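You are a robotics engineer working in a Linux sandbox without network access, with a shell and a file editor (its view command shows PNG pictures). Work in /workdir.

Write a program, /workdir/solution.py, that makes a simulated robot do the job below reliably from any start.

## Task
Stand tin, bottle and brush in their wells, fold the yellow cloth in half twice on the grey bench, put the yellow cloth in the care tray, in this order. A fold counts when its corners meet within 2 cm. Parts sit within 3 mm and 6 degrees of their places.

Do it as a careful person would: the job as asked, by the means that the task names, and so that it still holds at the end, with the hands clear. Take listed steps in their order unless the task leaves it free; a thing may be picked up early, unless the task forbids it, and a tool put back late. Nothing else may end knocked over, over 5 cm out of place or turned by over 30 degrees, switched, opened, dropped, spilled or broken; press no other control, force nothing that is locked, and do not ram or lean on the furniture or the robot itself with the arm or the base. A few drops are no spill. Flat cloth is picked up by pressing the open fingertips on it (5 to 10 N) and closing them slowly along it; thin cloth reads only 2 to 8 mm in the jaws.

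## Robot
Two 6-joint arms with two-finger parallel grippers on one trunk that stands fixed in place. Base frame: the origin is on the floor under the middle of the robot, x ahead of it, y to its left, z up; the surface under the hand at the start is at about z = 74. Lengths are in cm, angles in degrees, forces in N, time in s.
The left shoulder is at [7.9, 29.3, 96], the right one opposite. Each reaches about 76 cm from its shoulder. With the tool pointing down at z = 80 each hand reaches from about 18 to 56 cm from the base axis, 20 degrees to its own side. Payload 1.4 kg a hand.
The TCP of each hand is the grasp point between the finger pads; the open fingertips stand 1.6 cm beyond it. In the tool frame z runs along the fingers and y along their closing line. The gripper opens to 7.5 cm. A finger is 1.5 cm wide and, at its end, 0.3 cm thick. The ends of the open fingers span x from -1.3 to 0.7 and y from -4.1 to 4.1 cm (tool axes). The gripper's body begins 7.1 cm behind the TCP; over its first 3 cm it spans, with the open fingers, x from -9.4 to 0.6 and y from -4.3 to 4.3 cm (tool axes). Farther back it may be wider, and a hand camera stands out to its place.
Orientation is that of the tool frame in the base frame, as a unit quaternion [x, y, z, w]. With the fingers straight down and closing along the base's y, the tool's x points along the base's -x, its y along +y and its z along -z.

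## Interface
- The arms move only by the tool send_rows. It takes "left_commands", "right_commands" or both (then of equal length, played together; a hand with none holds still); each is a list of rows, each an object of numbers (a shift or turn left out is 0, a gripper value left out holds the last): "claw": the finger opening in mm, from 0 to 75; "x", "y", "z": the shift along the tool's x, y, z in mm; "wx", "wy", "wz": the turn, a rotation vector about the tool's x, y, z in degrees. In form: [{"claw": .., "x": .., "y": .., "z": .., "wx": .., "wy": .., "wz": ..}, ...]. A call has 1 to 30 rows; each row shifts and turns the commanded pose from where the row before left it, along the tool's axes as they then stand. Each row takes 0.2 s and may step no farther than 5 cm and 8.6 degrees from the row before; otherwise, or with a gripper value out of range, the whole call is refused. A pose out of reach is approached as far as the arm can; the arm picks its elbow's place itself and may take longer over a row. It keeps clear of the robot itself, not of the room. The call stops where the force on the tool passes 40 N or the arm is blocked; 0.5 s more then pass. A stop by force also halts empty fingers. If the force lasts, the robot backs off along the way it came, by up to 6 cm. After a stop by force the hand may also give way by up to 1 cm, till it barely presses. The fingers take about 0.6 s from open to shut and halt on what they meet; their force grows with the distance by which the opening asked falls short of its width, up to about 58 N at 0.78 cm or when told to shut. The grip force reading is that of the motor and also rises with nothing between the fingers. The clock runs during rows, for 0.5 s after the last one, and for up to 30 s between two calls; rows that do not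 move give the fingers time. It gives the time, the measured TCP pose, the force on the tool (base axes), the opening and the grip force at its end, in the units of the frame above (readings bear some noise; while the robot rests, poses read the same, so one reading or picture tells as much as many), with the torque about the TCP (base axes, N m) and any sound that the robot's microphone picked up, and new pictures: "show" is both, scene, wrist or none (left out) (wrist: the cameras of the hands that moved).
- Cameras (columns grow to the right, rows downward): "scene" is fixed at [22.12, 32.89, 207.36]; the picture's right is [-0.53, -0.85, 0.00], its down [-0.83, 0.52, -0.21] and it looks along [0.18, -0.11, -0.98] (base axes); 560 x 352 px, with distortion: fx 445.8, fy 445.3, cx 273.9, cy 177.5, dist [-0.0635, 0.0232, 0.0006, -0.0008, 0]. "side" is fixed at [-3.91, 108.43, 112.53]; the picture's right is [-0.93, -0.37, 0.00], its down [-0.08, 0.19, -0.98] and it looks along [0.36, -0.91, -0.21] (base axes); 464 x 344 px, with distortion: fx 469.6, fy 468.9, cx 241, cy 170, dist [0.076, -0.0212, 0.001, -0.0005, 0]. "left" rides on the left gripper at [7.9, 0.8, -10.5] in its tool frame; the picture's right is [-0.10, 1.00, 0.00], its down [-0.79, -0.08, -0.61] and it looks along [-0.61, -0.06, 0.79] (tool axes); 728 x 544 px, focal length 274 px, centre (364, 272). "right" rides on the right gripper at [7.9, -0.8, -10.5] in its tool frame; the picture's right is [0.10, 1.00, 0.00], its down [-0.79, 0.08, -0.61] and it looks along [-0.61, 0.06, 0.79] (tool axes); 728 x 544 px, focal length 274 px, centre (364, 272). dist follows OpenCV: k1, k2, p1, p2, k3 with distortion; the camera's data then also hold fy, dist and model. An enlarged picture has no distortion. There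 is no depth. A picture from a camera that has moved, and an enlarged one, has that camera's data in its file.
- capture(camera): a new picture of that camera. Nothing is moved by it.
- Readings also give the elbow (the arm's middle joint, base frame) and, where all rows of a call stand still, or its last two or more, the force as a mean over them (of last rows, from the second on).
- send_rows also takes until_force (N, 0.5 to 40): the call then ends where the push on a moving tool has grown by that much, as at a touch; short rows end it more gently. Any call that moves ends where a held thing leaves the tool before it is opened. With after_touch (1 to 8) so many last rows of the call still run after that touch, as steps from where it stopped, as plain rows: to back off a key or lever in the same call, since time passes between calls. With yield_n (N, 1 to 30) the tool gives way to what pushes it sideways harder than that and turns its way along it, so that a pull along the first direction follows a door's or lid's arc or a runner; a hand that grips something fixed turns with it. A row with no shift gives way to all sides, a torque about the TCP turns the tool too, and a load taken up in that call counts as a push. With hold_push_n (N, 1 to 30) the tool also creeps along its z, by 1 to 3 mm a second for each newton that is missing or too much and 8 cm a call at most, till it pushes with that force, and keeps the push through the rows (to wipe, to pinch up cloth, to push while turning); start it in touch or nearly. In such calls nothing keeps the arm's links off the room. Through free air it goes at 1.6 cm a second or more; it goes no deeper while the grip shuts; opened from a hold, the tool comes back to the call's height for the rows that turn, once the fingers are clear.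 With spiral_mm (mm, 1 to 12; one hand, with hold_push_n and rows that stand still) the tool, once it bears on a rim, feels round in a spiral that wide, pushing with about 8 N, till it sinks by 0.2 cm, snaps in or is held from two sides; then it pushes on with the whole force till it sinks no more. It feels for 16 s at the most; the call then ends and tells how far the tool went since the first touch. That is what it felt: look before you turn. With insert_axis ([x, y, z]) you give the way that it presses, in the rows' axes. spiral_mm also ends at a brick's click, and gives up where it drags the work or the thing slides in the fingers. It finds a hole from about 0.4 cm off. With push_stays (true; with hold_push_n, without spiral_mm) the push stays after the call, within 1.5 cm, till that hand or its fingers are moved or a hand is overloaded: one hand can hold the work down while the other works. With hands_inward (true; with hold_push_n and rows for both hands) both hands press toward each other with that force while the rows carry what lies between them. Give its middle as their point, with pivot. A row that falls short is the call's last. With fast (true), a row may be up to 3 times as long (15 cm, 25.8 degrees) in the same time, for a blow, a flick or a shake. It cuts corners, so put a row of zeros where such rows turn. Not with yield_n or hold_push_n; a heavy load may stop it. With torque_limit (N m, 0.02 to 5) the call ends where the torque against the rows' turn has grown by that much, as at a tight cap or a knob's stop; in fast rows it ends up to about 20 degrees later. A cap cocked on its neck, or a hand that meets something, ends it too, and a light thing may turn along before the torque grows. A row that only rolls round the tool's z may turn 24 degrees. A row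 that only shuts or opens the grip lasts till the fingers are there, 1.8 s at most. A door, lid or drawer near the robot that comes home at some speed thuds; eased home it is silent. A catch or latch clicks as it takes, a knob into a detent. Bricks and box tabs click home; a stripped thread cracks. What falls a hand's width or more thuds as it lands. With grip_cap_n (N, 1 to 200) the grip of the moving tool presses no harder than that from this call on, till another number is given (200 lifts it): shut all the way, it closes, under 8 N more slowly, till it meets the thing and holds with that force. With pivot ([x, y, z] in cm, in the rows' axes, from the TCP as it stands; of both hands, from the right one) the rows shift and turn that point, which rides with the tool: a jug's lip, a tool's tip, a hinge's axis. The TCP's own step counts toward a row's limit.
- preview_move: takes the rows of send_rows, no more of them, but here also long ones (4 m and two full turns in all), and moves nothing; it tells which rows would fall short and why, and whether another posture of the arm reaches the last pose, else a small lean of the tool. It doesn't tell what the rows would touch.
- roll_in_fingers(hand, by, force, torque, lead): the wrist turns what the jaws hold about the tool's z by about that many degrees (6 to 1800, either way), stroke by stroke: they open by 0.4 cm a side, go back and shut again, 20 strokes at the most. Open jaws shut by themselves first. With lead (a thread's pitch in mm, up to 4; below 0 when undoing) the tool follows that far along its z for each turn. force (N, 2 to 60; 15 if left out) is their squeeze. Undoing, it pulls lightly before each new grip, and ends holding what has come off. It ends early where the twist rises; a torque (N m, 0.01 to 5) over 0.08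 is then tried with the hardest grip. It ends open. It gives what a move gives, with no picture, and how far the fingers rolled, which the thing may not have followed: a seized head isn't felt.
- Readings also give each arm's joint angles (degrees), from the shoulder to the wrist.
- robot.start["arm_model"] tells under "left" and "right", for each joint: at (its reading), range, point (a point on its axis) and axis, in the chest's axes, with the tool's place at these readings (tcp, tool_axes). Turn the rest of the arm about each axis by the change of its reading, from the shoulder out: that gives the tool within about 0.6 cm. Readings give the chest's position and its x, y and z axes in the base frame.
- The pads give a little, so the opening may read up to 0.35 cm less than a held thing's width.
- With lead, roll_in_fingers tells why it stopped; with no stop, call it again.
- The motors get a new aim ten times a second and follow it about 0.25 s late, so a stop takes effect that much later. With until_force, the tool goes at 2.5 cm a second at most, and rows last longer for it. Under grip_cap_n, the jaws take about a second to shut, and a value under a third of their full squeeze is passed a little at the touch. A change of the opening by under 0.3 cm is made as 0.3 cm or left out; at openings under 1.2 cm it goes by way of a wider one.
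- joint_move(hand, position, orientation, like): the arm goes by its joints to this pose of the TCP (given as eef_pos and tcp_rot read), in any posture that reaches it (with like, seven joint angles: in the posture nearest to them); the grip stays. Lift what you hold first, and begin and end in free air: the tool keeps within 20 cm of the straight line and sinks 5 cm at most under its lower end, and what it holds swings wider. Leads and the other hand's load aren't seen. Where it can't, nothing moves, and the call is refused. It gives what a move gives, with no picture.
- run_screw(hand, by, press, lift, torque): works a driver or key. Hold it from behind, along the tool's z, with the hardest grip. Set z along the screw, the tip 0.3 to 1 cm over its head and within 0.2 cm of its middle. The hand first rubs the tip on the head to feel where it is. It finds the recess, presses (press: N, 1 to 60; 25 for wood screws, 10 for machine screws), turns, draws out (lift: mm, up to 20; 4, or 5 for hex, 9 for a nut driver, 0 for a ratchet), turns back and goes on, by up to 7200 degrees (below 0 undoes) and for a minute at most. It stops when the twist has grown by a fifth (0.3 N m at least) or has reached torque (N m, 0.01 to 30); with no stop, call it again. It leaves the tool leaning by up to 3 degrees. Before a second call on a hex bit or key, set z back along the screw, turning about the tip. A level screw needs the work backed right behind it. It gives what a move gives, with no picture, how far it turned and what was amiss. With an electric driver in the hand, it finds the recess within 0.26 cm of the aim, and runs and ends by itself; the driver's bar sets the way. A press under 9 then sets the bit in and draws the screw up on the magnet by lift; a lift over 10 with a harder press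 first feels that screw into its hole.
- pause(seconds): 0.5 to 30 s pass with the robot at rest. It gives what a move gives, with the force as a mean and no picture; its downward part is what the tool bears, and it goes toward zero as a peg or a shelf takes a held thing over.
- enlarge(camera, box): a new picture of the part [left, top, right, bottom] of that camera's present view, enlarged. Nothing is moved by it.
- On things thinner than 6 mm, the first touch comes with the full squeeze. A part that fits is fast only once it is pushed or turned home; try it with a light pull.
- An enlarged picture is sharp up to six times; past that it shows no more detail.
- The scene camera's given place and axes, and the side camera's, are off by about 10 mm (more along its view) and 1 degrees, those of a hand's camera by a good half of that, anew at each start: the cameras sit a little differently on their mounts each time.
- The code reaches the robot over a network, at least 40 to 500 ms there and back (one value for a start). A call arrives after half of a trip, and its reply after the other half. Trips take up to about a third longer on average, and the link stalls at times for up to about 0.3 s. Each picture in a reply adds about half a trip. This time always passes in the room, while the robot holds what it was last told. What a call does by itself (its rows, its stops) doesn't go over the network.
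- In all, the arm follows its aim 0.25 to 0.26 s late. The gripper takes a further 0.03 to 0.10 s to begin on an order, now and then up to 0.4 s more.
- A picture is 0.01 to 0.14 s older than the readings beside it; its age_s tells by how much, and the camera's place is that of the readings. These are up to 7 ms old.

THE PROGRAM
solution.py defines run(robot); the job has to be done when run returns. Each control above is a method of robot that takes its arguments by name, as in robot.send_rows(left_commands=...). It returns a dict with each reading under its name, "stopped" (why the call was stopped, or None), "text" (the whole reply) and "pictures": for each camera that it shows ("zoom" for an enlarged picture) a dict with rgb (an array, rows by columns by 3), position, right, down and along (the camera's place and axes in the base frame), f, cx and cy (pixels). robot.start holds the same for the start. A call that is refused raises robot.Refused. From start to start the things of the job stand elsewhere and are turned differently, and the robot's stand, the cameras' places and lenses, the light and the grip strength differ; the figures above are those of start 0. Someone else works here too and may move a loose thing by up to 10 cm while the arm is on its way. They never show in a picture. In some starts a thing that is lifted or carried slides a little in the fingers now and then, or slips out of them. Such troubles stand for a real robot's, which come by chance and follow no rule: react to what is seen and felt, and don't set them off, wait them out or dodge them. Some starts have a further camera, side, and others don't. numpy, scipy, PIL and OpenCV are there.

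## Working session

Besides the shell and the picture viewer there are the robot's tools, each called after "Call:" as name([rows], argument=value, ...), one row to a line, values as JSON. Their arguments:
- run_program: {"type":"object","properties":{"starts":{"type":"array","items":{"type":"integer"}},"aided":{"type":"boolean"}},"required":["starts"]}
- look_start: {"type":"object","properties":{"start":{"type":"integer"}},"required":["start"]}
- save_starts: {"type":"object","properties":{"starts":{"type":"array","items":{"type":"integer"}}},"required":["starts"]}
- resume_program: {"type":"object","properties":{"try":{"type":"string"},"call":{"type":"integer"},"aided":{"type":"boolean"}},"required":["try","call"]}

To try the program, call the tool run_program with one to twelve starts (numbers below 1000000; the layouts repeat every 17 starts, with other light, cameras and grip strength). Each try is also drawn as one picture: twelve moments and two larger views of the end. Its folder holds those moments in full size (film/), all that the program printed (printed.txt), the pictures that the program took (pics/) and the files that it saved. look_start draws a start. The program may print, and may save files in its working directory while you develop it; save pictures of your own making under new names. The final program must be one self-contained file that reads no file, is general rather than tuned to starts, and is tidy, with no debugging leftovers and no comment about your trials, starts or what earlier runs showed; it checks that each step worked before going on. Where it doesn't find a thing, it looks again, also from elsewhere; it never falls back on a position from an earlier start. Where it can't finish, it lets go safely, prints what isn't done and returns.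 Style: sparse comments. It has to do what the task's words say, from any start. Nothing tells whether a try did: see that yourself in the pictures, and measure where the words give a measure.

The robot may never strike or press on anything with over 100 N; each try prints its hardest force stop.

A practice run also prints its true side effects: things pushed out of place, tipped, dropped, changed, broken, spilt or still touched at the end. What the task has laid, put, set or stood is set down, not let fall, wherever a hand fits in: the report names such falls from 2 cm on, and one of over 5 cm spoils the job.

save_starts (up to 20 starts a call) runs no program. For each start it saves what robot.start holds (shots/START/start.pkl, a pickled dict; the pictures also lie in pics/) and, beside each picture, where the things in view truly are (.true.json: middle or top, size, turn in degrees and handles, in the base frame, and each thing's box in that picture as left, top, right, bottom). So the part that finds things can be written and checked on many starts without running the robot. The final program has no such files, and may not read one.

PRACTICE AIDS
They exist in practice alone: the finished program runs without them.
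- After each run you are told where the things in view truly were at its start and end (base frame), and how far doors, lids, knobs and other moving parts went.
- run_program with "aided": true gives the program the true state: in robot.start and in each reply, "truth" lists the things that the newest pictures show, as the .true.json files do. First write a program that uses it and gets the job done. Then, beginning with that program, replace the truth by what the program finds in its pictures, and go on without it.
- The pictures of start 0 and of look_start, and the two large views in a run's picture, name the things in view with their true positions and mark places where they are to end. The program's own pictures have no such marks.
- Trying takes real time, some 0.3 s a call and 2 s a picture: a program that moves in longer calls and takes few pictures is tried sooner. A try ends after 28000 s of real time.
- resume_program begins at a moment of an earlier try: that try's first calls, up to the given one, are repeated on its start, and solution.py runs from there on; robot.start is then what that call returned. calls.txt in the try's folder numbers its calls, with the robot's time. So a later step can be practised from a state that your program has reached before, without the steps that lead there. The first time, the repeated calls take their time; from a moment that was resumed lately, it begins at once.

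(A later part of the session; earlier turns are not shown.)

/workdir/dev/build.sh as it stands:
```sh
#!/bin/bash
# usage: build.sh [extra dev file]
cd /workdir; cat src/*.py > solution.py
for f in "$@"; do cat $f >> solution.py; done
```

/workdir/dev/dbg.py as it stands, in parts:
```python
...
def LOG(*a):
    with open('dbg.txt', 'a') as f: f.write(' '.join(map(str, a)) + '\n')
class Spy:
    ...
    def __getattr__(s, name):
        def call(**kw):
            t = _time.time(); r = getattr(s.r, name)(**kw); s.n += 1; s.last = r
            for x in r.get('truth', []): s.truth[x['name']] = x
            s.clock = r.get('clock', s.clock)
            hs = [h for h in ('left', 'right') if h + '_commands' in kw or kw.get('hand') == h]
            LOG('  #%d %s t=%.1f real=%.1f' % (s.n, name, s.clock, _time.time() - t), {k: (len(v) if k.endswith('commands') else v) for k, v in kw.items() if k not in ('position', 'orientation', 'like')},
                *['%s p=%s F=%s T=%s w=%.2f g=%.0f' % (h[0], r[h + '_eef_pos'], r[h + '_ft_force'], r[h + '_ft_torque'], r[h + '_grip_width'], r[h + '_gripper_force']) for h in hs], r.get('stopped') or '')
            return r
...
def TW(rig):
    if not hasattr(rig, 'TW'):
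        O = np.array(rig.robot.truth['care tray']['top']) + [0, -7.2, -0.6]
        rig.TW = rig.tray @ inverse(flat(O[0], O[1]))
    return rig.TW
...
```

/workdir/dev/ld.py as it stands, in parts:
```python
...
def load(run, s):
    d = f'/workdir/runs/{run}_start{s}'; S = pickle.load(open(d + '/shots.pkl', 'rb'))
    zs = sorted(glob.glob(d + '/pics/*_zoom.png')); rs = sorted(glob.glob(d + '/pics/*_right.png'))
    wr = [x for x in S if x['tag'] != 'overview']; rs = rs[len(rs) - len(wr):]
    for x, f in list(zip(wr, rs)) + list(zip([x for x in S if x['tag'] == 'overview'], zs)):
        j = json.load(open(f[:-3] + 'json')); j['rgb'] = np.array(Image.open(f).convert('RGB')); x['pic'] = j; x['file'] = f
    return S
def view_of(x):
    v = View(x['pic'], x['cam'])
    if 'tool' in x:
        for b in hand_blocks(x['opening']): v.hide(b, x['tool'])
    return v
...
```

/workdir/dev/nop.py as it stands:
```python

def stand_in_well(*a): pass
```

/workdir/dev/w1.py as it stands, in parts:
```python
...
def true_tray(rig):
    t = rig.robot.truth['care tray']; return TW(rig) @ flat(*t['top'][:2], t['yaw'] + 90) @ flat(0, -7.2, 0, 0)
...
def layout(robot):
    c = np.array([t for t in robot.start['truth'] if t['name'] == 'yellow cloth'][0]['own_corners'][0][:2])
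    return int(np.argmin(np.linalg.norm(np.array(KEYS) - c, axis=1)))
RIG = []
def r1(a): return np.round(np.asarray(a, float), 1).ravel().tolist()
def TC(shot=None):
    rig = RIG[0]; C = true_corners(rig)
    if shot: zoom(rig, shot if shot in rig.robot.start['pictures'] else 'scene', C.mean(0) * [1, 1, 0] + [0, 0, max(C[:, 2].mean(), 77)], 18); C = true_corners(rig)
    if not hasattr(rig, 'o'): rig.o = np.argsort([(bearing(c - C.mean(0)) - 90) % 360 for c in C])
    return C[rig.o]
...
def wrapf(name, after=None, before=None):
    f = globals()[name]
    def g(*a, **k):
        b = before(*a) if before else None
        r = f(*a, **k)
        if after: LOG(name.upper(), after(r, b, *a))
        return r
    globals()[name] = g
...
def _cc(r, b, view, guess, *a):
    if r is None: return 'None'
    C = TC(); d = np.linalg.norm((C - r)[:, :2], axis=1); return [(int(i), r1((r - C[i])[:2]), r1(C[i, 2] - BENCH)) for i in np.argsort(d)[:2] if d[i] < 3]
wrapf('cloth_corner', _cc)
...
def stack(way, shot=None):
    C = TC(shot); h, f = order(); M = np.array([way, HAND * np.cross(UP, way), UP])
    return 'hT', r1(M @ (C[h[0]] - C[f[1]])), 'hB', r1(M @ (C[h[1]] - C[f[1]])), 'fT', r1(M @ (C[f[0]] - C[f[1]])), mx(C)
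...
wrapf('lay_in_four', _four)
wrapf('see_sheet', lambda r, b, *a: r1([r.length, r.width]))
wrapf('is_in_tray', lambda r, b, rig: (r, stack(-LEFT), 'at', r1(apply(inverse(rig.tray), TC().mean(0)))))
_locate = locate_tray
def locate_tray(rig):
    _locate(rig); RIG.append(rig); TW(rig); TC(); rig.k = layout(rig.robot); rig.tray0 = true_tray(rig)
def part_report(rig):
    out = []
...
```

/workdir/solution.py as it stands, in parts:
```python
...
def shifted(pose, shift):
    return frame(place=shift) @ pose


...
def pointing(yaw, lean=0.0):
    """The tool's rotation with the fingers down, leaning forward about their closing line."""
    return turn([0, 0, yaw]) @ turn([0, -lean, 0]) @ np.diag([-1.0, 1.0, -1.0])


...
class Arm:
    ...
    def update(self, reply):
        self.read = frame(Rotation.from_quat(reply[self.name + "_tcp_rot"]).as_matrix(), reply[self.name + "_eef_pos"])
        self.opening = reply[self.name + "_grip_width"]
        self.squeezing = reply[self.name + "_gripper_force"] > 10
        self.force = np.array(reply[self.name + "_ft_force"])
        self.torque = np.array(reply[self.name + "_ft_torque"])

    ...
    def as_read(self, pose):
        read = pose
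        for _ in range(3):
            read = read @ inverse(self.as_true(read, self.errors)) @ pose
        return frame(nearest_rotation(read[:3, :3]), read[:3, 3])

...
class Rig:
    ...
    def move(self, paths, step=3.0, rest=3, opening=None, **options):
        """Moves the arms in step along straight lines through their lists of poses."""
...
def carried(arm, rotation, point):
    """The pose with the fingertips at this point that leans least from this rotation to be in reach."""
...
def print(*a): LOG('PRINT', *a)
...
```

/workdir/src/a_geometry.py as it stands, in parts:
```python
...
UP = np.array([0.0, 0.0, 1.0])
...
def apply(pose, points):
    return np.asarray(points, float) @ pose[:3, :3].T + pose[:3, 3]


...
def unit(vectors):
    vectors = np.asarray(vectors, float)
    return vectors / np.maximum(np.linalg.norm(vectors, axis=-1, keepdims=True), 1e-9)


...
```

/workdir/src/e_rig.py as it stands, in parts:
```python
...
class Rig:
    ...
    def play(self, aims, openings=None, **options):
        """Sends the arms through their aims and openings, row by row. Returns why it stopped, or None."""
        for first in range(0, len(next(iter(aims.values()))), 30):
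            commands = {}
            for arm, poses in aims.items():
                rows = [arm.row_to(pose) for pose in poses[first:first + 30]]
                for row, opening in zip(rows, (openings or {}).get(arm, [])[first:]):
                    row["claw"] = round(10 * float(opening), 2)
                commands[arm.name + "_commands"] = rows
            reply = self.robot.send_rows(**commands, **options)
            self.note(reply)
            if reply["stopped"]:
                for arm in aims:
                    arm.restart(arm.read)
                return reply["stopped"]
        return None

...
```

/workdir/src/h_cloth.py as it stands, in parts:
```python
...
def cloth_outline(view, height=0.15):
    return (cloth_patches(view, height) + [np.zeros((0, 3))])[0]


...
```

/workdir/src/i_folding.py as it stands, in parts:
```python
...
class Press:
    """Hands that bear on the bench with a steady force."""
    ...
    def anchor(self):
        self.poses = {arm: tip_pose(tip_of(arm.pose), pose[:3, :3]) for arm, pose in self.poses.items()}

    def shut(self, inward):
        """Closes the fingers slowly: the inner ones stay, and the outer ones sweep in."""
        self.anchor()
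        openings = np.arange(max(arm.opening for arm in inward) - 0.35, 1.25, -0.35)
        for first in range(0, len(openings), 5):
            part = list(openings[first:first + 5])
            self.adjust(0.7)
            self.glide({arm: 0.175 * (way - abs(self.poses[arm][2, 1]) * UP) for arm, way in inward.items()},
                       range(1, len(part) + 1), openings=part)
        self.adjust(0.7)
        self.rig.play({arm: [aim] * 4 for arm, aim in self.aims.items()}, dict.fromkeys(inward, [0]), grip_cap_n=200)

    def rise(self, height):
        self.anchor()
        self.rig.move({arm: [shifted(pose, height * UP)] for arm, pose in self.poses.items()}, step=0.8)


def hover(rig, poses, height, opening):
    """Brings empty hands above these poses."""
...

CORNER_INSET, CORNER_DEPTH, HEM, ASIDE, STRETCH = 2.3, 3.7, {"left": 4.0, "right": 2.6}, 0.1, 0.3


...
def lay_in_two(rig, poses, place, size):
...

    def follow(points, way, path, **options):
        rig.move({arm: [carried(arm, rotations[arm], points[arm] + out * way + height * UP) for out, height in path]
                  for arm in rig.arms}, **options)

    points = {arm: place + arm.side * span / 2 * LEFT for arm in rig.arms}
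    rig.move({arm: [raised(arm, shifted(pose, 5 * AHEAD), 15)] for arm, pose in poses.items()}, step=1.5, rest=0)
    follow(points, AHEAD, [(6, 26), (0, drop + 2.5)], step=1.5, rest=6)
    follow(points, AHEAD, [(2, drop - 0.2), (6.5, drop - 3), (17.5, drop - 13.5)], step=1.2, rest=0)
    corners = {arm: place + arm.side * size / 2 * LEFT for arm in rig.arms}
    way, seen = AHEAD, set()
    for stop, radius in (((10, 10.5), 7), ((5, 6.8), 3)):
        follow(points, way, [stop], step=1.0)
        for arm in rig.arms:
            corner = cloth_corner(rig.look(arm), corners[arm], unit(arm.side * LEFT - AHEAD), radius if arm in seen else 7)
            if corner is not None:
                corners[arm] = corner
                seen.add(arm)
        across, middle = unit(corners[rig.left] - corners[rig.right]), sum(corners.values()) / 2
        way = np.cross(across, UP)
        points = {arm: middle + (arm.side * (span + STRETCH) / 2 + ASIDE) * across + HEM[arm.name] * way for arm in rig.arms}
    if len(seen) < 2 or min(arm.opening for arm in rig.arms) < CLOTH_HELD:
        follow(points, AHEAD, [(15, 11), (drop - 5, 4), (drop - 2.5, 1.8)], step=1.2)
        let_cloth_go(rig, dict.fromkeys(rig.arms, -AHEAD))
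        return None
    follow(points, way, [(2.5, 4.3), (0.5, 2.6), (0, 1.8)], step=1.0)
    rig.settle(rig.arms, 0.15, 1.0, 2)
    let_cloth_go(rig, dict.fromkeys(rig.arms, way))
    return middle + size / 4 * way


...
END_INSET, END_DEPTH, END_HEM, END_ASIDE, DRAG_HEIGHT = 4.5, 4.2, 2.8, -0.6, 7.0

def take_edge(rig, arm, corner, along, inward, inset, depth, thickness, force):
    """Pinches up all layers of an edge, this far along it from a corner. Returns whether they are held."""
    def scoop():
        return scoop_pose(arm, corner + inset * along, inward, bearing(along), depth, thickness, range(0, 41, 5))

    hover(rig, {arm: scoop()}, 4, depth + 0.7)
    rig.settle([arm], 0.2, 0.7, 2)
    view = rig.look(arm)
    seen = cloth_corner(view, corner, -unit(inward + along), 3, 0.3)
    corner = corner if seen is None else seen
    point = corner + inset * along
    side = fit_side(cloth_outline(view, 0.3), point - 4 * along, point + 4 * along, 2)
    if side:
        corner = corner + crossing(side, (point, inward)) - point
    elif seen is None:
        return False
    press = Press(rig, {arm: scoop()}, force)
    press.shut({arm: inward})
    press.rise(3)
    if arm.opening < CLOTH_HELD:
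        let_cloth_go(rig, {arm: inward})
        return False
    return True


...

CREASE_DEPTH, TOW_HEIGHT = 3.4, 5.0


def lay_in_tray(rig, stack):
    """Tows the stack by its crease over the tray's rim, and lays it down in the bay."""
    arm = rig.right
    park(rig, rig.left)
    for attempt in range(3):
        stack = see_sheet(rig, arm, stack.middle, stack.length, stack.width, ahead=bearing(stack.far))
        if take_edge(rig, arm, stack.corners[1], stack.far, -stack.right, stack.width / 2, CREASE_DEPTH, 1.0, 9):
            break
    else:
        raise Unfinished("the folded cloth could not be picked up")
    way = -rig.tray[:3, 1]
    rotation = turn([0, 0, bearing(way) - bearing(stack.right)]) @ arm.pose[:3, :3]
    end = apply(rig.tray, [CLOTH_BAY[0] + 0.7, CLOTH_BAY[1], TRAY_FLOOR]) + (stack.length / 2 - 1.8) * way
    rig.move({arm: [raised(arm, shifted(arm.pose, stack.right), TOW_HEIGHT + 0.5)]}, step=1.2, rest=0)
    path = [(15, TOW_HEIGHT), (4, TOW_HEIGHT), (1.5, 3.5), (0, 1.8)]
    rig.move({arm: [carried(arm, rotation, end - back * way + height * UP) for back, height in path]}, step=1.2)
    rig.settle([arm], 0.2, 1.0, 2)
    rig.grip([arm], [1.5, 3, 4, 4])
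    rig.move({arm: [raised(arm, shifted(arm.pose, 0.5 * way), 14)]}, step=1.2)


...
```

View /workdir/t.png

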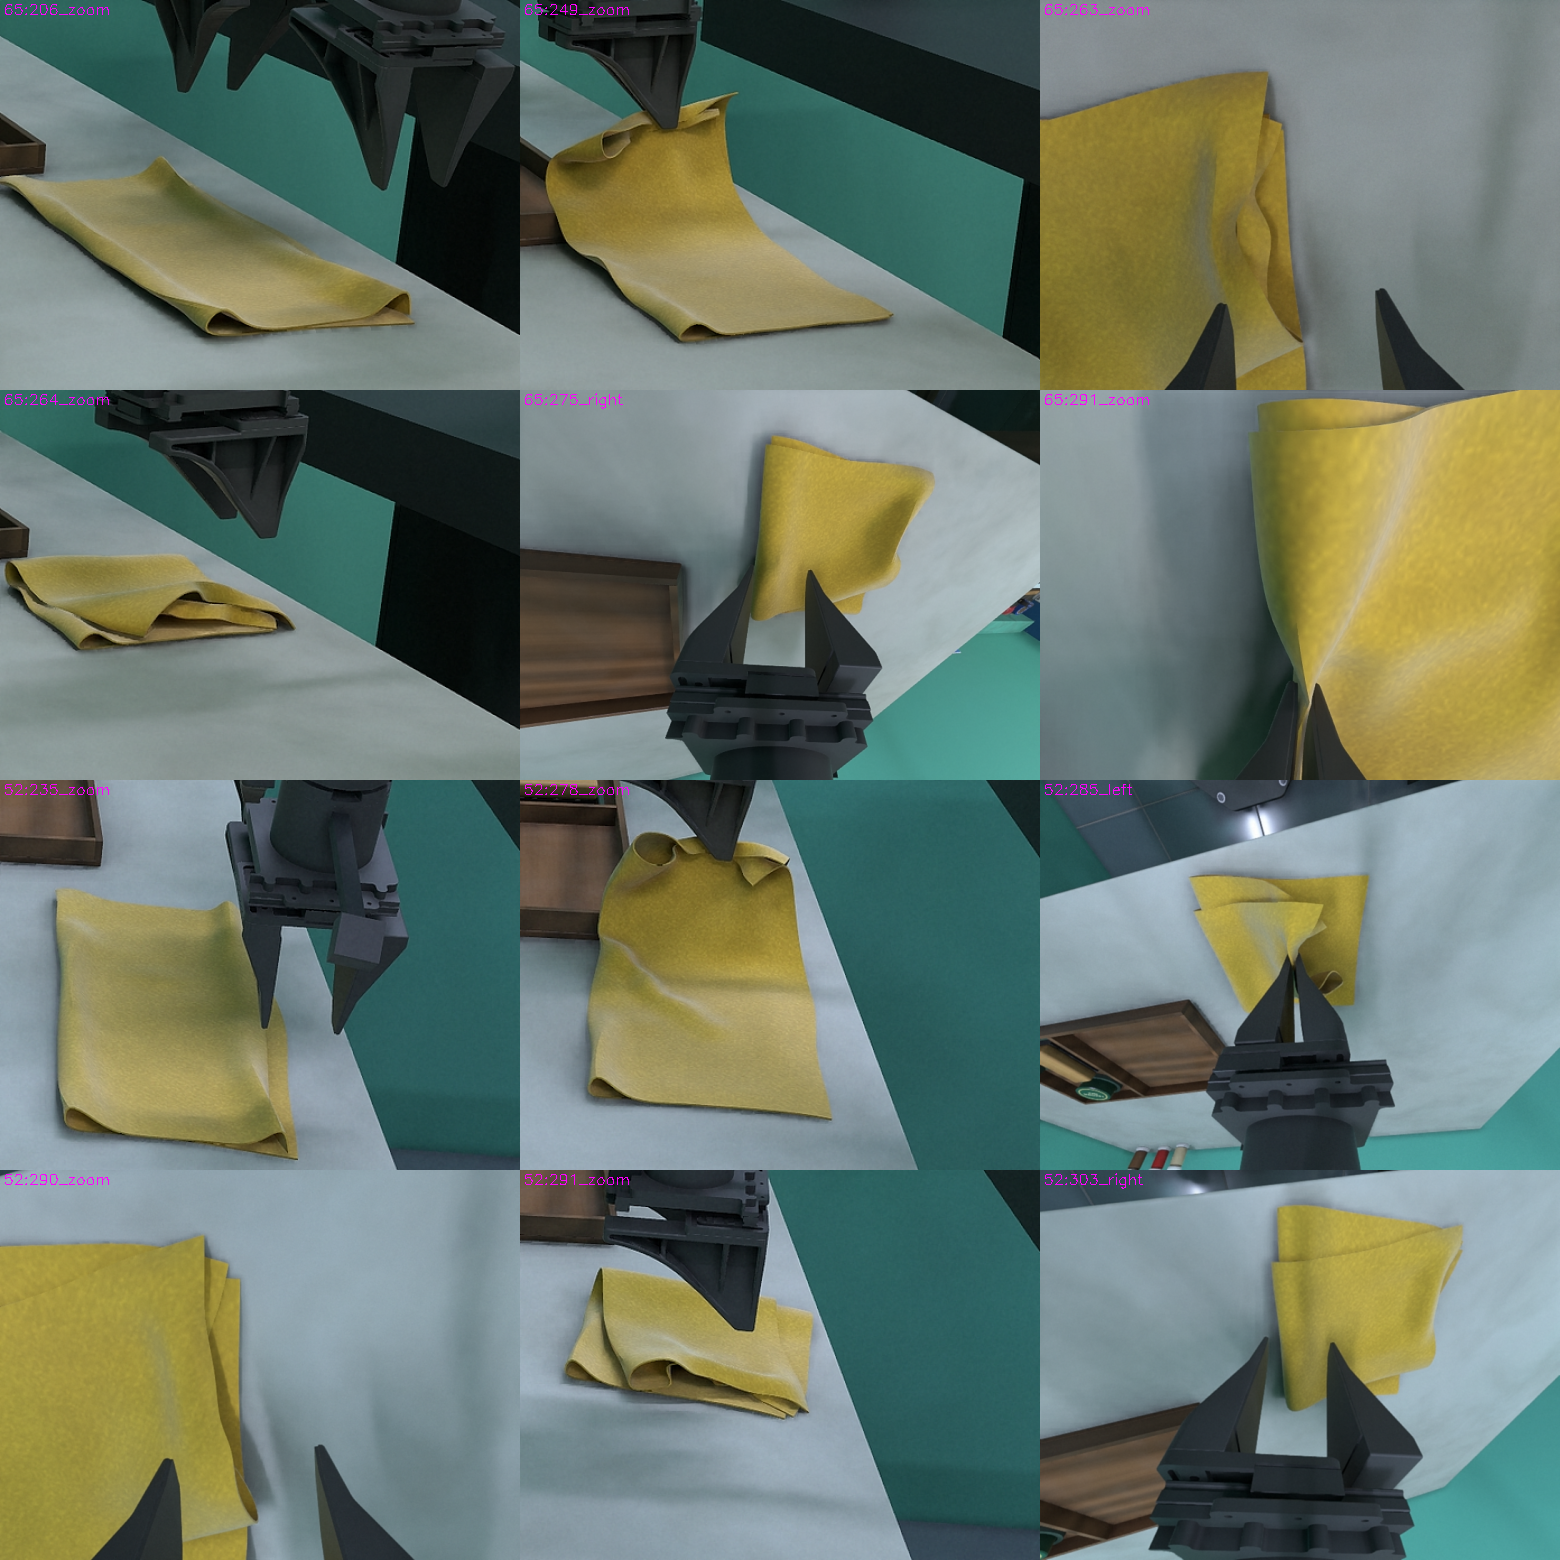

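```bash
cd /workdir && cat dev/ld.py; python3 - <<'E'
import pickle,glob,numpy as np
S=pickle.load(open('runs/045_start65/shots.pkl','rb'))
print([(s['n'],s['tag']) for s in S][-22:]); print(S[-1]['truth']['yellow cloth'])
E
grep -n 'HEM\|INSET\|ASIDE' runs/043_start*/solution.py | head -12 | cut -c1-220; ls -d runs/043*; for d in runs/043_*; do grep -E '^(LAY_IN_TWO|SEE_SHEET|V |TAKE)' $d/dbg.txt | cut -c1-170; done
```

```text
import sys, glob, json, pickle, cv2, numpy as np
from PIL import Image
exec(''.join(open(f).read() for f in sorted(glob.glob('/workdir/src/*.py'))))
np.set_printoptions(precision=2, suppress=True, linewidth=200)
def load(run, s):
    d = f'/workdir/runs/{run}_start{s}'; S = pickle.load(open(d + '/shots.pkl', 'rb'))
    zs = sorted(glob.glob(d + '/pics/*_zoom.png')); rs = sorted(glob.glob(d + '/pics/*_right.png'))
    wr = [x for x in S if x['tag'] != 'overview']; rs = rs[len(rs) - len(wr):]
    for x, f in list(zip(wr, rs)) + list(zip([x for x in S if x['tag'] == 'overview'], zs)):
        j = json.load(open(f[:-3] + 'json')); j['rgb'] = np.array(Image.open(f).convert('RGB')); x['pic'] = j; x['file'] = f
    return S
def view_of(x):
    v = View(x['pic'], x['cam'])
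    if 'tool' in x:
        for b in hand_blocks(x['opening']): v.hide(b, x['tool'])
    return v
NAMES = dict(tin='green wax tin', bottle='leather cream bottle', brush='wooden polishing brush'); HEIGHT = dict(tin=2.4, bottle=6.8, brush=2.8)
def true_part(x, name):
    t = x['truth'][NAMES[name]]; c = apply(x['TW'], t['centre'])
    return flat(c[0], c[1], t['yaw'] + 90 + bearing(x['TW'][:3, 0]), c[2] - HEIGHT[name] / 2)
def sheet(ims, cols, f='/workdir/t.png'):
    ims = list(ims); ims += [ims[0] * 0] * (-len(ims) % cols)
    cv2.imwrite(f, np.vstack([np.hstack(ims[i:i + cols]) for i in range(0, len(ims), cols)])[..., ::-1])
[(126, 'left'), (129, 'left'), (132, 'left'), (136, 'left'), (138, 'left'), (147, 'left'), (148, 'right'), (166, 'left'), (167, 'right'), (169, 'left'), (170, 'right'), (182, 'left'), (186, 'left'), (188, 'left'), (195, 'left'), (217, 'left'), (219, 'left'), (221, 'left'), (230, 'left'), (236, 'right'), (239, 'right'), (262, 'right')]
{'name': 'yellow cloth', 'centre': [52.8, -12.5, 75.1], 'corners': [[60.1, -19.1, 76.3], [62.0, -5.5, 74.8], [42.8, -7.5, 74.7], [45.6, -19.4, 76.2]], 'top_z': 76.8, 'own_corners': [[42.8, -7.5, 74.7], [46.9, -4.6, 74.8], [47.4, -4.2, 74.9], [45.0, -6.2, 74.7]], 'lies_open': 0.3}
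runs/043_start0/solution.py:1376:CORNER_INSET, CORNER_DEPTH, HEM, ASIDE, STRETCH = 2.3, 3.7, {"left": 3.0, "right": 2.2}, 0.3, 0.3
runs/043_start0/solution.py:1384:        return inward, {arm: scoop_pose(arm, corner - arm.side * CORNER_INSET * across, inward, bearing(-arm.side * across),
runs/043_start0/solution.py:1430:        points = {arm: middle + (arm.side * (span + STRETCH) / 2 + ASIDE) * across + HEM[arm.name] * way for arm in rig.arms}
runs/043_start0/solution.py:1459:END_INSET, END_DEPTH, END_RISE, END_FORCE, END_HEM, END_DRAG, ROLL, LOW = 3.0, 4.2, 0.35, 12, 2.8, 15, 0, 9
runs/043_start0/solution.py:1491:        return corner + END_INSET * np.cross(UP, way) + END_HEM * way
runs/043_start0/solution.py:1494:    drag = turn([0, 0, -np.degrees((strip.width / 2 - END_INSET) / 18)]) @ way
runs/043_start0/solution.py:1529:        if take_edge(rig, rig.left, strip.corners[int(hand < 0)], strip.far, hand * strip.right, END_INSET, END_DEPTH, END_RISE, END_FORCE):
runs/043_start0/solution.py:1743:    root = crossing((edge, AHEAD), (strip.corners[0] + END_INSET * strip.far, way))
runs/043_start0/solution.py:1785:        return corner + END_INSET * np.cross(UP, way) + hem * way
runs/043_start0/solution.py:1787:    drag = turn([0, 0, -np.degrees((strip.width / 2 - END_INSET) / 22)]) @ way
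runs/043_start0/solution.py:1817:    if MODE == 'loop': ok = take_edge(rig, rig.left, strip.corners[0], strip.far, strip.right, END_INSET, END_DEPTH, END_RISE, END_FORCE)
runs/043_start0/solution.py:1818:    elif MODE == 'top': ok = take_top(rig, rig.left, strip.corners[0], strip.far, strip.right, END_INSET)
runs/043_start0
runs/043_start1
runs/043_start10
runs/043_start11
runs/043_start2
runs/043_start3
runs/043_start4
runs/043_start5
runs/043_start6
runs/043_start7
runs/043_start8
runs/043_start9
V loop 3.5
TAKE_CORNERS (True, 0.22, 0.26, [[-0.3, 2.7, 4.1], [-0.9, -2.3, 3.3]])
LAY_IN_TWO (True, ([0.5, 0.1, 0.4], [0.8, 0.9, 0.4]))
TAKE_EDGE (True, 0.31, 'from tip', [-2.0, -2.9, 1.8, -1.1, -2.2, 0.9])
TAKE_EDGE (True, 0.34, ('hT', [0.4, -0.3, 0.8], 'hB', [0.3, 1.2, 0.4], 'fT', [0.9, 0.2, -0.1], 'max 1.6'))
V top 3.5
TAKE_CORNERS (True, 0.23, 0.23, [[-0.3, 2.3, 3.6], [-0.4, -2.1, 3.6]])
LAY_IN_TWO (True, ([0.3, 0.1, 0.3], [0.5, 0.9, 0.8]))
TAKE_EDGE top 0.36 [-2.5, -3.1, 0.8, -0.5, -3.5, -0.9]
TAKE_EDGE (True, 0.47, ('hT', [2.3, 0.4, 1.6], 'hB', [6.0, 1.6, 0.1], 'fT', [1.6, -0.5, -0.2], 'max 6.2'))
V top 5
TAKE_CORNERS (True, 0.22, 0.21, [[-0.1, 2.5, 3.9], [-1.0, -2.1, 3.6]])
LAY_IN_TWO (True, ([-0.4, 0.0, 0.3], [0.3, 0.9, 0.5]))
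TAKE_EDGE top 0.32 [-3.3, -3.8, 0.9, -1.8, -4.3, -2.5]
TAKE_EDGE (True, 0.3, ('hT', [3.9, -0.5, 0.3], 'hB', [10.0, -1.0, 0.2], 'fT', [2.1, -1.9, 0.4], 'max 10.1'))
V sand 5
TAKE_CORNERS (True, 0.29, 0.22, [[-0.4, 2.3, 3.7], [-0.3, -2.1, 3.6]])
LAY_IN_TWO (True, ([-0.0, -0.1, 0.2], [0.5, 0.7, 0.7]))
TAKE_EDGE (True, 0.31, 'from tip', [-3.7, -4.1, 0.3, -2.9, -2.7, -2.5])
TAKE_END slant 45 lean 20 w 0.29 tool [3.3, 0.4, -4.0, 1.2, 0.0, -2.4]
TAKE_EDGE (True, 0.37, ('hT', [0.9, 2.6, 3.0], 'hB', [0.3, 0.9, 0.2], 'fT', [0.5, 5.9, 0.0], 'max 5.9'))
V sand 3.5
TAKE_CORNERS (True, 0.26, 0.26, [[-0.4, 2.0, 4.0], [-0.4, -2.3, 3.5]])
LAY_IN_TWO (True, ([-0.2, -0.6, 0.2], [1.0, 0.3, 0.7]))
TAKE_EDGE (True, 0.48, 'from tip', [-4.1, -5.9, 0.3, -3.9, -4.1, -1.0])
TAKE_END slant 45 lean 20 w 0.0 tool [3.4, 3.4, -1.1, 2.5, 3.1, 0.8]
V loop 5
TAKE_CORNERS (True, 0.22, 0.22, [[-0.4, 2.2, 3.9], [-0.3, -2.3, 2.3]])
LAY_IN_TWO (True, ([0.3, 0.2, 0.4], [0.6, 0.7, 0.8]))
TAKE_EDGE (True, 0.31, 'from tip', [-1.3, -3.3, -1.2, -1.6, -3.0, -1.8])
TAKE_EDGE (True, 0.34, ('hT', [1.2, -1.3, 0.0], 'hB', [0.6, 0.4, 0.2], 'fT', [1.3, -0.8, -0.1], 'max 1.8'))
V top 5
TAKE_CORNERS (True, 0.23, 0.28, [[0.1, 1.9, 4.0], [-0.6, -2.2, 3.6]])
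LAY_IN_TWO (True, ([0.0, -0.5, 0.2], [0.6, 0.4, 0.5]))
TAKE_EDGE top 0.35 [-3.7, -4.0, -0.1, -1.5, -4.8, -1.3]
TAKE_EDGE (True, 0.35, ('hT', [2.3, -1.1, -0.1], 'hB', [5.9, -0.9, 0.1], 'fT', [0.7, -1.0, -0.2], 'max 6.0'))
V sand 5
TAKE_CORNERS (True, 0.22, 0.22, [[0.0, 2.2, 3.5], [-0.1, -2.0, 3.7]])
LAY_IN_TWO (True, ([0.1, 0.1, 0.3], [0.8, 0.8, 0.8]))
TAKE_EDGE (True, 0.32, 'from tip', [-2.8, -1.5, 0.5, -3.6, -3.4, -1.8])
TAKE_END slant 45 lean 10 w 0.14 tool [2.2, 1.9, -0.9, 4.1, 1.8, -0.4]
V loop 3.5
TAKE_CORNERS (True, 0.2, 0.24, [[-0.4, 2.4, 3.9], [-0.4, -2.3, 2.5]])
LAY_IN_TWO (True, ([-0.3, -0.2, 0.6], [0.8, 0.7, 0.7]))
TAKE_EDGE (True, 0.34, 'from tip', [-1.4, -3.8, 2.1, -1.5, -2.1, -0.4])
TAKE_EDGE (True, 0.31, ('hT', [1.0, -1.5, 0.5], 'hB', [0.3, -0.0, 0.1], 'fT', [1.0, -0.6, -0.2], 'max 1.9'))
V top 3.5
TAKE_CORNERS (True, 0.23, 0.22, [[0.0, 2.5, 3.9], [-0.3, -2.4, 3.4]])
LAY_IN_TWO (True, ([-0.0, 0.1, 0.4], [0.7, 0.7, 0.7]))
TAKE_EDGE top 0.47 [-2.6, -3.0, 1.0, -0.7, -3.0, -0.6]
V sand 3.5
TAKE_CORNERS (True, 0.24, 0.27, [[-0.2, 2.2, 4.0], [-0.3, -2.2, 3.6]])
LAY_IN_TWO (True, ([-0.3, -0.0, 0.3], [0.7, 0.5, 0.7]))
TAKE_EDGE (True, 0.37, 'from tip', [-4.2, -3.4, 0.1, -3.2, -2.2, -2.2])
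TAKE_END slant 45 lean 20 w 0.26 tool [1.8, 1.1, -4.7, -0.1, 0.3, -0.4]
TAKE_EDGE (True, 0.31, ('hT', [0.6, -1.1, -0.2], 'hB', [1.5, 1.6, 0.1], 'fT', [0.9, -0.5, -0.2], 'max 2.9'))
V loop 5
TAKE_CORNERS (True, 0.23, 0.23, [[0.2, 2.2, 4.1], [-0.9, -2.1, 3.8]])
LAY_IN_TWO (True, ([0.2, 0.1, 0.1], [0.4, 1.0, 0.7]))
TAKE_EDGE (True, 0.29, 'from tip', [-2.9, -2.2, 1.9, -2.8, -1.2, -1.0])
TAKE_EDGE (True, 0.93, ('hT', [0.3, -0.2, 0.2], 'hB', [0.1, 1.5, 0.1], 'fT', [0.6, -0.5, -0.2], 'max 2.1'))
```

```bash
cd /workdir && cat > dev/ld2.py <<'E'
exec(open('/workdir/dev/ld.py').read())
def loadall(run, s):
    d = f'/workdir/runs/{run}_start{s}'; S = pickle.load(open(d + '/shots.pkl', 'rb'))
    for tag in ('left', 'right'):
        fs = sorted(glob.glob(d + f'/pics/*_{tag}.png')); wr = [x for x in S if x['tag'] == tag]
        for x, f in zip(wr, fs[len(fs) - len(wr):]): x['file'] = f
    return S
def vw(x):
    j = json.load(open(x['file'][:-3] + 'json')); j['rgb'] = np.array(Image.open(x['file']).convert('RGB')); x['pic'] = j
    return view_of(x)
def corners(x): return apply(x['TW'], x['truth']['yellow cloth']['own_corners'])
def callno(run, s, tag, k=0):
    import re
    last = 0; out = []
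    for l in open(f'/workdir/runs/{run}_start{s}/dbg.txt'):
        m = re.match(r'  #(\d+)', l)
        if m: last = int(m.group(1))
        if l.startswith(tag): out.append(last)
    return out[k]
E
cat > dev/v9.py <<'E'
exec(open('/workdir/dev/ld2.py').read())
run = sys.argv[1]
for d in sorted(glob.glob(f'/workdir/runs/{run}_start*')):
    s = d.split('start')[-1]; S = loadall(run, s); n = callno(run, s, 'LAY_IN_TWO', -1)
    x = [x for x in S if x['n'] > n and x['tag'] == 'left'][0]; v = vw(x); C = corners(x)
    o = cloth_outline(v, 0.7); right = unit((C[2] - C[3]) * [1, 1, 0]); far = np.cross(UP, right)
    u, w = (o - C[3]) @ right, (o - C[3]) @ far
    cen = apply(x['TW'], x['truth']['yellow cloth']['centre'])
    print(s, 'far side', np.array([np.median(w[(abs(u - a) < 1) & (w > 8)]) for a in (1.5, 5, 10, 15, 20, 25, 29)]).round(1), 'near', np.array([np.median(w[(abs(u - a) < 1) & (w < 8)]) for a in (1.5, 8, 15, 22, 29)]).round(1), 'T', ((C[:2] - C[3]) @ far).round(1), 'cen %.1f' % ((cen - C[3]) @ far))
E
python3 dev/v9.py 045 2>&1 | grep -v Warn; python3 dev/v9.py 043 2>&1 | grep -v Warn
```

```text
  return _methods._mean(a, axis=axis, dtype=dtype,
  ret = ret.dtype.type(ret / rcount)
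51 far side [10.  13.8 13.7  nan 13.9 14.2 11.1] near [ 3.5 -0.6 -1.2 -0.4  2.8] T [0.  1.3] cen 7.0
52 far side [10.2 14.1 13.9 14.  14.1 14.4 10.9] near [ 4.  -0.4 -1.  -0.2  3.1] T [0.5 0.8] cen 7.1
53 far side [14.  14.  13.9 13.9 13.8 14.3 11.9] near [ 4.8 -0.4 -1.  -0.2  3.2] T [0.2 0.9] cen 7.0
54 far side [13.5 14.  14.3 14.  14.1 14.7 11.2] near [ 4.4 -0.2 -0.7  0.1  3.3] T [1.1 1. ] cen 6.7
57 far side [13.5 14.  14.1 13.9 14.1 14.6 10.9] near [ 3.8 -0.4 -0.9 -0.1  1.9] T [-0.6  1.3] cen 6.8
60 far side [10.1 14.5 14.4 14.3 14.5 14.8 11.8] near [ 2.8  0.1 -0.4  0.3  2.6] T [-0.4  1.1] cen 7.0
61 far side [13.1 13.7 14.  13.8 13.8 14.4 10.6] near [ 3.7 -0.4 -0.9 -0.1  3.3] T [-1.1  0.6] cen 6.6
63 far side [10.2 14.2 14.6 14.3 14.5 15.1 11.3] near [4.2 0.5 0.6 1.7 2.4] T [-0.9  1.4] cen 6.8
64 far side [13.1 13.6 13.9 13.6 13.7 14.3 10.5] near [ 4.3 -0.6 -1.1 -0.3  3. ] T [0.9 0.3] cen 6.7
65 far side [10.1 13.9 14.  13.8 14.  14.5 10.8] near [ 3.7 -0.4 -0.9 -0.2  2.6] T [-0.1  1.1] cen 6.9
66 far side [11.9 14.3 14.3 14.1 14.2 14.8 10.9] near [ 4.3 -0.2 -0.7  0.1  3.9] T [0.4 0.8] cen 6.9
67 far side [12.2 14.3 14.3 14.3 14.5 15.  10. ] near [ 3.6 -0.2 -0.7  0.1  3.5] T [0.5 1.3] cen 7.1
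Traceback (most recent call last):
  File "/workdir/dev/v9.py", line 4, in <module>
    s = d.split('start')[-1]; S = loadall(run, s); n = callno(run, s, 'LAY_IN_TWO', -1)
                                  ~~~~~~~^^^^^^^^
  File "<string>", line 3, in loadall
FileNotFoundError: [Errno 2] No such file or directory: '/workdir/runs/043_start0/shots.pkl'
```

```bash
cd /workdir && for s in 52 65 61; do grep -B9 -m1 'TAKE_EDGE' runs/045_start$s/dbg.txt | grep -v enlarge | sed -E "s/send_rows//; s/real=[0-9.]*//; s/_commands//g" | cut -c1-150; done; grep -B7 -m1 'TAKE_CORNERS' runs/045_start65/dbg.txt | sed -E "s/send_rows//; s/real=[0-9.]*//; s/_commands//g" | cut -c1-250; ls dev
```

```text
  #227  t=302.3  {'left': 3} l p=[42.23, 28.55, 75.63] F=[-2.0, -1.2, 7.8] T=[0.22, -0.05, 0.04] w=4.88 g=0 
  #228  t=303.5  {'left': 3} l p=[42.23, 28.56, 75.61] F=[-3.8, -1.0, 8.9] T=[0.21, -0.08, 0.01] w=4.85 g=0 
  #229  t=304.8  {'left': 3} l p=[42.23, 28.57, 75.59] F=[-2.8, -0.8, 10.2] T=[0.27, -0.1, 0.05] w=4.85 g=0 
  #230  t=306.1  {'left': 3} l p=[42.23, 28.58, 75.58] F=[-2.5, -1.5, 10.8] T=[0.27, -0.11, 0.04] w=4.85 g=0 
  #231  t=307.8  {'left': 5} l p=[42.26, 28.89, 75.45] F=[-3.2, 2.1, 12.0] T=[0.02, -0.04, -0.02] w=3.11 g=2 
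  #232  t=309.5  {'left': 5} l p=[42.17, 27.12, 75.48] F=[-0.8, 3.7, 13.5] T=[-0.12, 0.06, -0.06] w=1.26 g=0 
  #233  t=310.9  {'left': 4, 'grip_cap_n': 200} l p=[42.12, 26.76, 75.53] F=[-0.5, 3.0, 13.5] T=[-0.02, -0.01, -0.06] w=0.44 g=9 
  #234  t=313.0  {'left': 7} l p=[41.94, 26.92, 78.24] F=[-0.1, 1.2, -1.8] T=[-0.01, -0.02, -0.02] w=0.41 g=6 
TAKE_EDGE (True, 0.41, 'from tip', [-2.9, -3.6, 1.5, -2.6, -2.4, -0.5])
  #201  t=262.1  {'left': 3} l p=[36.48, 30.13, 75.68] F=[0.0, 0.4, 5.3] T=[0.13, -0.02, 0.02] w=4.90 g=0 
  #202  t=263.3  {'left': 3} l p=[36.49, 30.14, 75.66] F=[-1.1, 0.3, 6.3] T=[0.14, -0.03, 0.03] w=4.90 g=0 
  #203  t=264.5  {'left': 3} l p=[36.49, 30.17, 75.63] F=[-1.9, -0.6, 10.5] T=[0.2, -0.11, 0.05] w=4.90 g=0 
  #204  t=265.7  {'left': 3} l p=[36.49, 30.15, 75.62] F=[-1.3, -0.2, 11.0] T=[0.25, -0.11, 0.04] w=4.90 g=0 
  #205  t=267.3  {'left': 5} l p=[36.5, 30.4, 75.52] F=[-1.6, 2.7, 10.9] T=[-0.08, -0.02, -0.03] w=3.15 g=0 
  #206  t=269.2  {'left': 5} l p=[36.47, 28.43, 75.54] F=[-0.6, 3.5, 12.2] T=[-0.09, -0.04, -0.02] w=1.50 g=0 
  #207  t=271.2  {'left': 4, 'grip_cap_n': 200} l p=[36.47, 27.93, 75.55] F=[0.4, 1.5, 13.2] T=[-0.12, -0.02, -0.01] w=0.45 g=50 
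  #208  t=273.2  {'left': 7} l p=[36.34, 27.8, 78.38] F=[-1.4, 0.3, -1.2] T=[-0.03, -0.05, -0.1] w=0.45 g=50 
TAKE_EDGE (True, 0.45, 'from tip', [-1.6, -4.9, 2.7, -1.7, -3.4, 1.3])
  #261  t=369.7  {'left': 3} l p=[37.41, 29.04, 75.58] F=[-1.0, 0.7, 5.0] T=[0.07, 0.03, 0.0] w=4.87 g=0 
  #262  t=371.1  {'left': 3} l p=[37.41, 29.04, 75.55] F=[-1.3, -0.8, 7.0] T=[0.15, 0.02, -0.04] w=4.87 g=0 
  #263  t=372.4  {'left': 3} l p=[37.41, 29.05, 75.49] F=[-0.9, -1.1, 9.7] T=[0.2, 0.0, -0.04] w=4.87 g=0 
  #264  t=373.8  {'left': 3} l p=[37.41, 29.07, 75.47] F=[-2.3, -0.8, 11.4] T=[0.23, 0.01, -0.03] w=4.86 g=0 
  #265  t=375.6  {'left': 5} l p=[37.45, 29.14, 75.38] F=[-2.9, 0.7, 13.3] T=[0.03, -0.01, -0.04] w=2.97 g=0 
  #266  t=377.3  {'left': 5} l p=[37.44, 27.5, 75.4] F=[-2.3, 3.3, 12.5] T=[-0.09, -0.05, -0.03] w=1.25 g=0 
  #267  t=378.9  {'left': 4, 'grip_cap_n': 200} l p=[37.46, 27.17, 75.42] F=[-2.8, 3.7, 12.4] T=[-0.09, -0.07, -0.02] w=0.41 g=60 
  #268  t=381.0  {'left': 7} l p=[37.31, 27.27, 78.26] F=[0.1, 0.2, -2.1] T=[-0.01, -0.06, -0.06] w=0.42 g=59 
TAKE_EDGE (True, 0.42, 'from tip', [-2.9, -5.2, 1.1, -2.6, -2.5, -0.1])
  #155  t=194.4  {'left': 3, 'right': 3} l p=[33.03, 32.84, 75.68] F=[-1.1, 0.0, 4.4] T=[-0.01, -0.03, 0.05] w=4.34 g=0 r p=[34.43, 7.92, 76.23] F=[0.4, 0.5, 5.5] T=[-0.08, -0.01, -0.01] w=4.44 g=0 
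  #156  t=195.7  {'left': 3, 'right': 3} l p=[33.05, 32.92, 75.64] F=[-2.3, -0.8, 6.8] T=[-0.01, -0.05, 0.04] w=4.34 g=0 r p=[34.43, 7.92, 76.22] F=[-0.3, 1.0, 7.1] T=[-0.1, 0.02, -0.06] w=4.44 g=0 
  #157  t=197.6  {'left': 5, 'right': 5} l p=[33.85, 33.0, 75.63] F=[-4.1, -1.2, 10.0] T=[0.02, -0.14, 0.02] w=2.52 g=0 r p=[35.17, 8.06, 76.22] F=[-3.3, -3.1, 4.4] T=[-0.03, 0.0, -0.01] w=2.48 g=0 
  #158  t=199.2  {'left': 4, 'right': 4} l p=[34.47, 33.0, 75.68] F=[-3.1, -0.8, 8.0] T=[-0.03, -0.07, -0.03] w=1.19 g=0 r p=[35.87, 8.16, 76.24] F=[-3.2, -4.0, 5.7] T=[-0.04, -0.04, -0.02] w=1.15 g=0 
  #159  t=200.6  {'left': 4, 'right': 4, 'grip_cap_n': 200} l p=[34.7, 33.01, 75.67] F=[-3.6, 0.2, 7.7] T=[0.0, -0.04, 0.01] w=0.24 g=50 r p=[36.01, 8.18, 76.25] F=[-4.2, -3.3, 5.3] T=[0.0, -0.08, -0.04] w=0.24 g=50 
  #160  t=203.1  {'left': 9, 'right': 9} l p=[34.77, 33.1, 79.6] F=[0.4, -0.6, -1.8] T=[-0.04, -0.03, 0.04] w=0.24 g=50 r p=[35.77, 8.24, 79.58] F=[-0.6, 1.5, -1.8] T=[0.03, -0.09, 0.01] w=0.24 g=50 
  #161 enlarge t=203.1  {'camera': 'side', 'box': [254, 128, 382, 223]} 
TAKE_CORNERS (True, 0.24, 0.24, [[-0.3, 1.8, 3.9], [-0.5, -2.2, 3.3]])
IM.pkl
X.pkl
after.py
base.py
build.sh
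c1.py
c2.py
cal.pkl
cal2.pkl
cl0.py
cl1.py
cl2.py
cl3.py
cl4.py
cl5.py
cl6.py
cl7.py
cl8.py
dbg.py
fit0.py
last.py
ld.py
ld2.py
lib0.py
mont.py
nop.py
obs0.pkl
p1.py
p2.py
pick.py
pnp0.py
psum.sh
states.py
states.sh
sum.sh
t1.py
t10.py
t11.py
t12.py
t13.py
t14.py
t15.py
t16.py
t17.py
t18.py
t19.py
t2.py
t20.py
t21.py
t22.py
t23.py
t24.py
t25.py
t3.py
t4.py
t5.py
t6.py
t7.py
t8.py
t9.py
tile.py
v1.py
v2.py
v3.py
v4.py
v5.py
v6.py
v7.py
v8.py
v9.py
w1.py
wsum.sh
x1.py
x10.py
x11.py
x12.py
x13.py
x14.py
x15.py
x16.py
x2.py
x3.py
x4.py
x5.py
x6.py
x7.py
x8.py
x9.py
y1.py
y2.py
y3.py
y4.py
```

```bash
cd /workdir && mkdir -p bak/src_h && cp src/*.py bak/src_h/ && python3 - <<'E'
import re
s=open('dev/dbg.py').read()
s=s.replace("""            s.clock = r.get('clock', s.clock)
""","""            rows = max([len(v) for k, v in kw.items() if k.endswith('commands')] + [0])
            if rows and not r.get('stopped') and r['clock'] - s.clock < 0.2 * rows + 0.4: LOG('SHORT', r['text'][:1500])
            s.clock = r.get('clock', s.clock)
""")
open('dev/dbg.py','w').write(s)
s=open('src/i_folding.py').read()
s=s.replace("""        self.anchor()
        self.rig.move({arm: [shifted(pose, height * UP)] for arm, pose in self.poses.items()}, step=0.8)
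""","""        self.anchor()
        for arm, pose in self.poses.items():
            arm.goal = arm.as_read(pose)
        self.rig.move({arm: [shifted(pose, height * UP)] for arm, pose in self.poses.items()}, step=0.8)
""")
s=s.replace("""CORNER_INSET, CORNER_DEPTH, HEM, ASIDE, STRETCH = 2.3, 3.7, {"left": 4.0, "right": 2.6}, 0.1, 0.3
""","""CORNER_INSET, CORNER_DEPTH, HEM, ASIDE, STRETCH = 2.3, 3.7, {"left": 4.0, "right": 3.6}, 0.1, 0.3
EXTRA, LOW = 1.5, 1.0
""")
s=s.replace("(17.5, drop - 13.5)], step=1.2, rest=0)","(17.5 + EXTRA, drop - 13.5 - EXTRA)], step=1.2, rest=0)")
s=s.replace("for stop, radius in (((10, 10.5), 7), ((5, 6.8), 3)):","for stop, radius in (((10 + EXTRA, 10.5 - EXTRA / 2), 7), ((5, 6.8), 3)):")
s=s.replace("follow(points, way, [(2.5, 4.3), (0.5, 2.6), (0, 1.8)], step=1.0)","follow(points, way, [(2.5, 4.3), (0.5, LOW + 0.8), (0, LOW)], step=1.0)")
s=s.replace("def take_edge(rig, arm, corner, along, inward, inset, depth, thickness, force):","def take_edge(rig, arm, corner, along, inward, inset, depth, thickness, force, pin=None):")
s=s.replace("""    press = Press(rig, {arm: scoop()}, force)
    press.shut({arm: inward})
    press.rise(3)
""","""    if pin is not None:
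        hover(rig, {rig.left: pin}, 4, 0)
        pinning = Press(rig, {rig.left: pin}, 6)
    press = Press(rig, {arm: scoop()}, force)
    press.shut({arm: inward})
    if pin is not None:
        pinning.rise(10)
    press.rise(3)
""")
s=s.replace("CREASE_DEPTH, TOW_HEIGHT = 3.4, 5.0","CREASE_DEPTH, TOW_HEIGHT = 3.4, 5.0\nTHICK, PIN = 0.4, False")
s=s.replace("""        if take_edge(rig, arm, stack.corners[1], stack.far, -stack.right, stack.width / 2, CREASE_DEPTH, 1.0, 9):
""","""        pin = carried(rig.left, pointing(0, 5), stack.corners[0] + 3.5 * (stack.right + stack.far) + 0.4 * UP) if PIN else None
        if take_edge(rig, arm, stack.corners[1], stack.far, -stack.right, stack.width / 2, CREASE_DEPTH, THICK, 9, pin):
""")
open('src/i_folding.py','w').write(s)
s=open('dev/w1.py').read()
s=s.replace("wrapf('see_sheet', lambda r, b, *a: r1([r.length, r.width]))","""def _sheet(r, b, rig, arm, middle, length, width, *a):
    if length < 25: return r1([r.length, r.width])
    C = TC(); right = unit((C[2] - C[3]) * [1, 1, 0]); far = np.cross(UP, right); u, w = (r.outline - C[3]) @ right, (r.outline - C[3]) @ far
    LOG('STRIP far', r1([np.median(w[(abs(u - a) < 1) & (w > 8)]) for a in (4, 15, 26)]), 'near', r1([np.median(w[(abs(u - a) < 1) & (w < 8)]) for a in (8, 15, 22)]), 'Bdrag', r1((C[[3, 2]] - rig.B)[:, 0]))
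wrapf('see_sheet', _sheet)""")
s=s.replace("""    C = TC(); d = np""","""    C = TC(); RIG[0].B = C[[3, 2]]; d = np""")
s=s.replace("    _locate(rig); RIG.append(rig); TW(rig); TC(); rig.k = layout(rig.robot); rig.tray0 = true_tray(rig)","""    _locate(rig); RIG.append(rig); TW(rig); TC(); rig.k = layout(rig.robot); rig.tray0 = true_tray(rig)
    if 'VARY' in globals(): v = VARY(rig.k); globals().update(v); LOG('V', *['%s=%s' % i for i in v.items()])""")
s=s.replace("wrapf('is_in_tray', lambda r, b, rig: (r,","wrapf('is_in_tray', lambda r, b, rig: (bool(r),")
open('dev/w1.py','w').write(s)
E
cat > dev/k1.py <<'E'
def VARY(k):
    e, h, hem = [(0, 1.0, (4.0, 3.6)), (1.5, 1.0, (4.0, 3.6)), (3, 1.0, (4.0, 3.6)), (1.5, 1.8, (4.2, 3.8))][k % 4]
    t, p = [(0.5, False), (0.15, False), (0.4, True)][(k // 4 + k % 4) % 3]
    return dict(EXTRA=e, LOW=h, HEM=dict(zip(('left', 'right'), hem)), END_INSET=[4.5, 6, 7][k // 4 % 3], THICK=t, PIN=p)
E
cat > dev/wsum.sh <<'E'
#!/bin/bash
# one block per start: parts events, cloth measures
for d in $(ls -d runs/$1_start* | sort -t t -k3 -n); do echo -n "== ${d#*start}: "; grep -E '^(V |SLID|PUT_BACK|PICK_UP.*None|(CARRY|LOWER).*False$)|spiral|left the tool' $d/dbg.txt | grep -v -E 'w=[12]\.[0-9]* g=[0-9] ' | sed -E "s/.*spiral.*/spiral/; s/.*#([0-9]*) .*left the tool.*/SLIP#\1/; s/ +/ /g; s/'(left|right)': //g" | cut -c1-140 | tr '\n' '|'; echo
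grep -E "^(${2:-LAY_IN_TWO|STRIP|TAKE_EDGE|LAY_IN_FOUR|IS_IN})|^SHORT|^PRINT Not|^PRINT The|^UNF|Error" $d/dbg.txt | sed -e 's/[][(),{}:]//g; s/ True//; s/LAY_IN_//; s/TAKE_EDGE/TAKE/; s/IS_IN_//' | tr -d "'" | cut -c1-190; done
E
dev/build.sh dev/dbg.py dev/w1.py dev/nop.py dev/k1.py && python3 -c "
import solution as s
for k in range(12): print(s.VARY(k))
" | cut -c1-130
```

```text
{'EXTRA': 0, 'LOW': 1.0, 'HEM': {'left': 4.0, 'right': 3.6}, 'END_INSET': 4.5, 'THICK': 0.5, 'PIN': False}
{'EXTRA': 1.5, 'LOW': 1.0, 'HEM': {'left': 4.0, 'right': 3.6}, 'END_INSET': 4.5, 'THICK': 0.15, 'PIN': False}
{'EXTRA': 3, 'LOW': 1.0, 'HEM': {'left': 4.0, 'right': 3.6}, 'END_INSET': 4.5, 'THICK': 0.4, 'PIN': True}
{'EXTRA': 1.5, 'LOW': 1.8, 'HEM': {'left': 4.2, 'right': 3.8}, 'END_INSET': 4.5, 'THICK': 0.5, 'PIN': False}
{'EXTRA': 0, 'LOW': 1.0, 'HEM': {'left': 4.0, 'right': 3.6}, 'END_INSET': 6, 'THICK': 0.15, 'PIN': False}
{'EXTRA': 1.5, 'LOW': 1.0, 'HEM': {'left': 4.0, 'right': 3.6}, 'END_INSET': 6, 'THICK': 0.4, 'PIN': True}
{'EXTRA': 3, 'LOW': 1.0, 'HEM': {'left': 4.0, 'right': 3.6}, 'END_INSET': 6, 'THICK': 0.5, 'PIN': False}
{'EXTRA': 1.5, 'LOW': 1.8, 'HEM': {'left': 4.2, 'right': 3.8}, 'END_INSET': 6, 'THICK': 0.15, 'PIN': False}
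{'EXTRA': 0, 'LOW': 1.0, 'HEM': {'left': 4.0, 'right': 3.6}, 'END_INSET': 7, 'THICK': 0.4, 'PIN': True}
{'EXTRA': 1.5, 'LOW': 1.0, 'HEM': {'left': 4.0, 'right': 3.6}, 'END_INSET': 7, 'THICK': 0.5, 'PIN': False}
{'EXTRA': 3, 'LOW': 1.0, 'HEM': {'left': 4.0, 'right': 3.6}, 'END_INSET': 7, 'THICK': 0.15, 'PIN': False}
{'EXTRA': 1.5, 'LOW': 1.8, 'HEM': {'left': 4.2, 'right': 3.8}, 'END_INSET': 7, 'THICK': 0.4, 'PIN': True}
```

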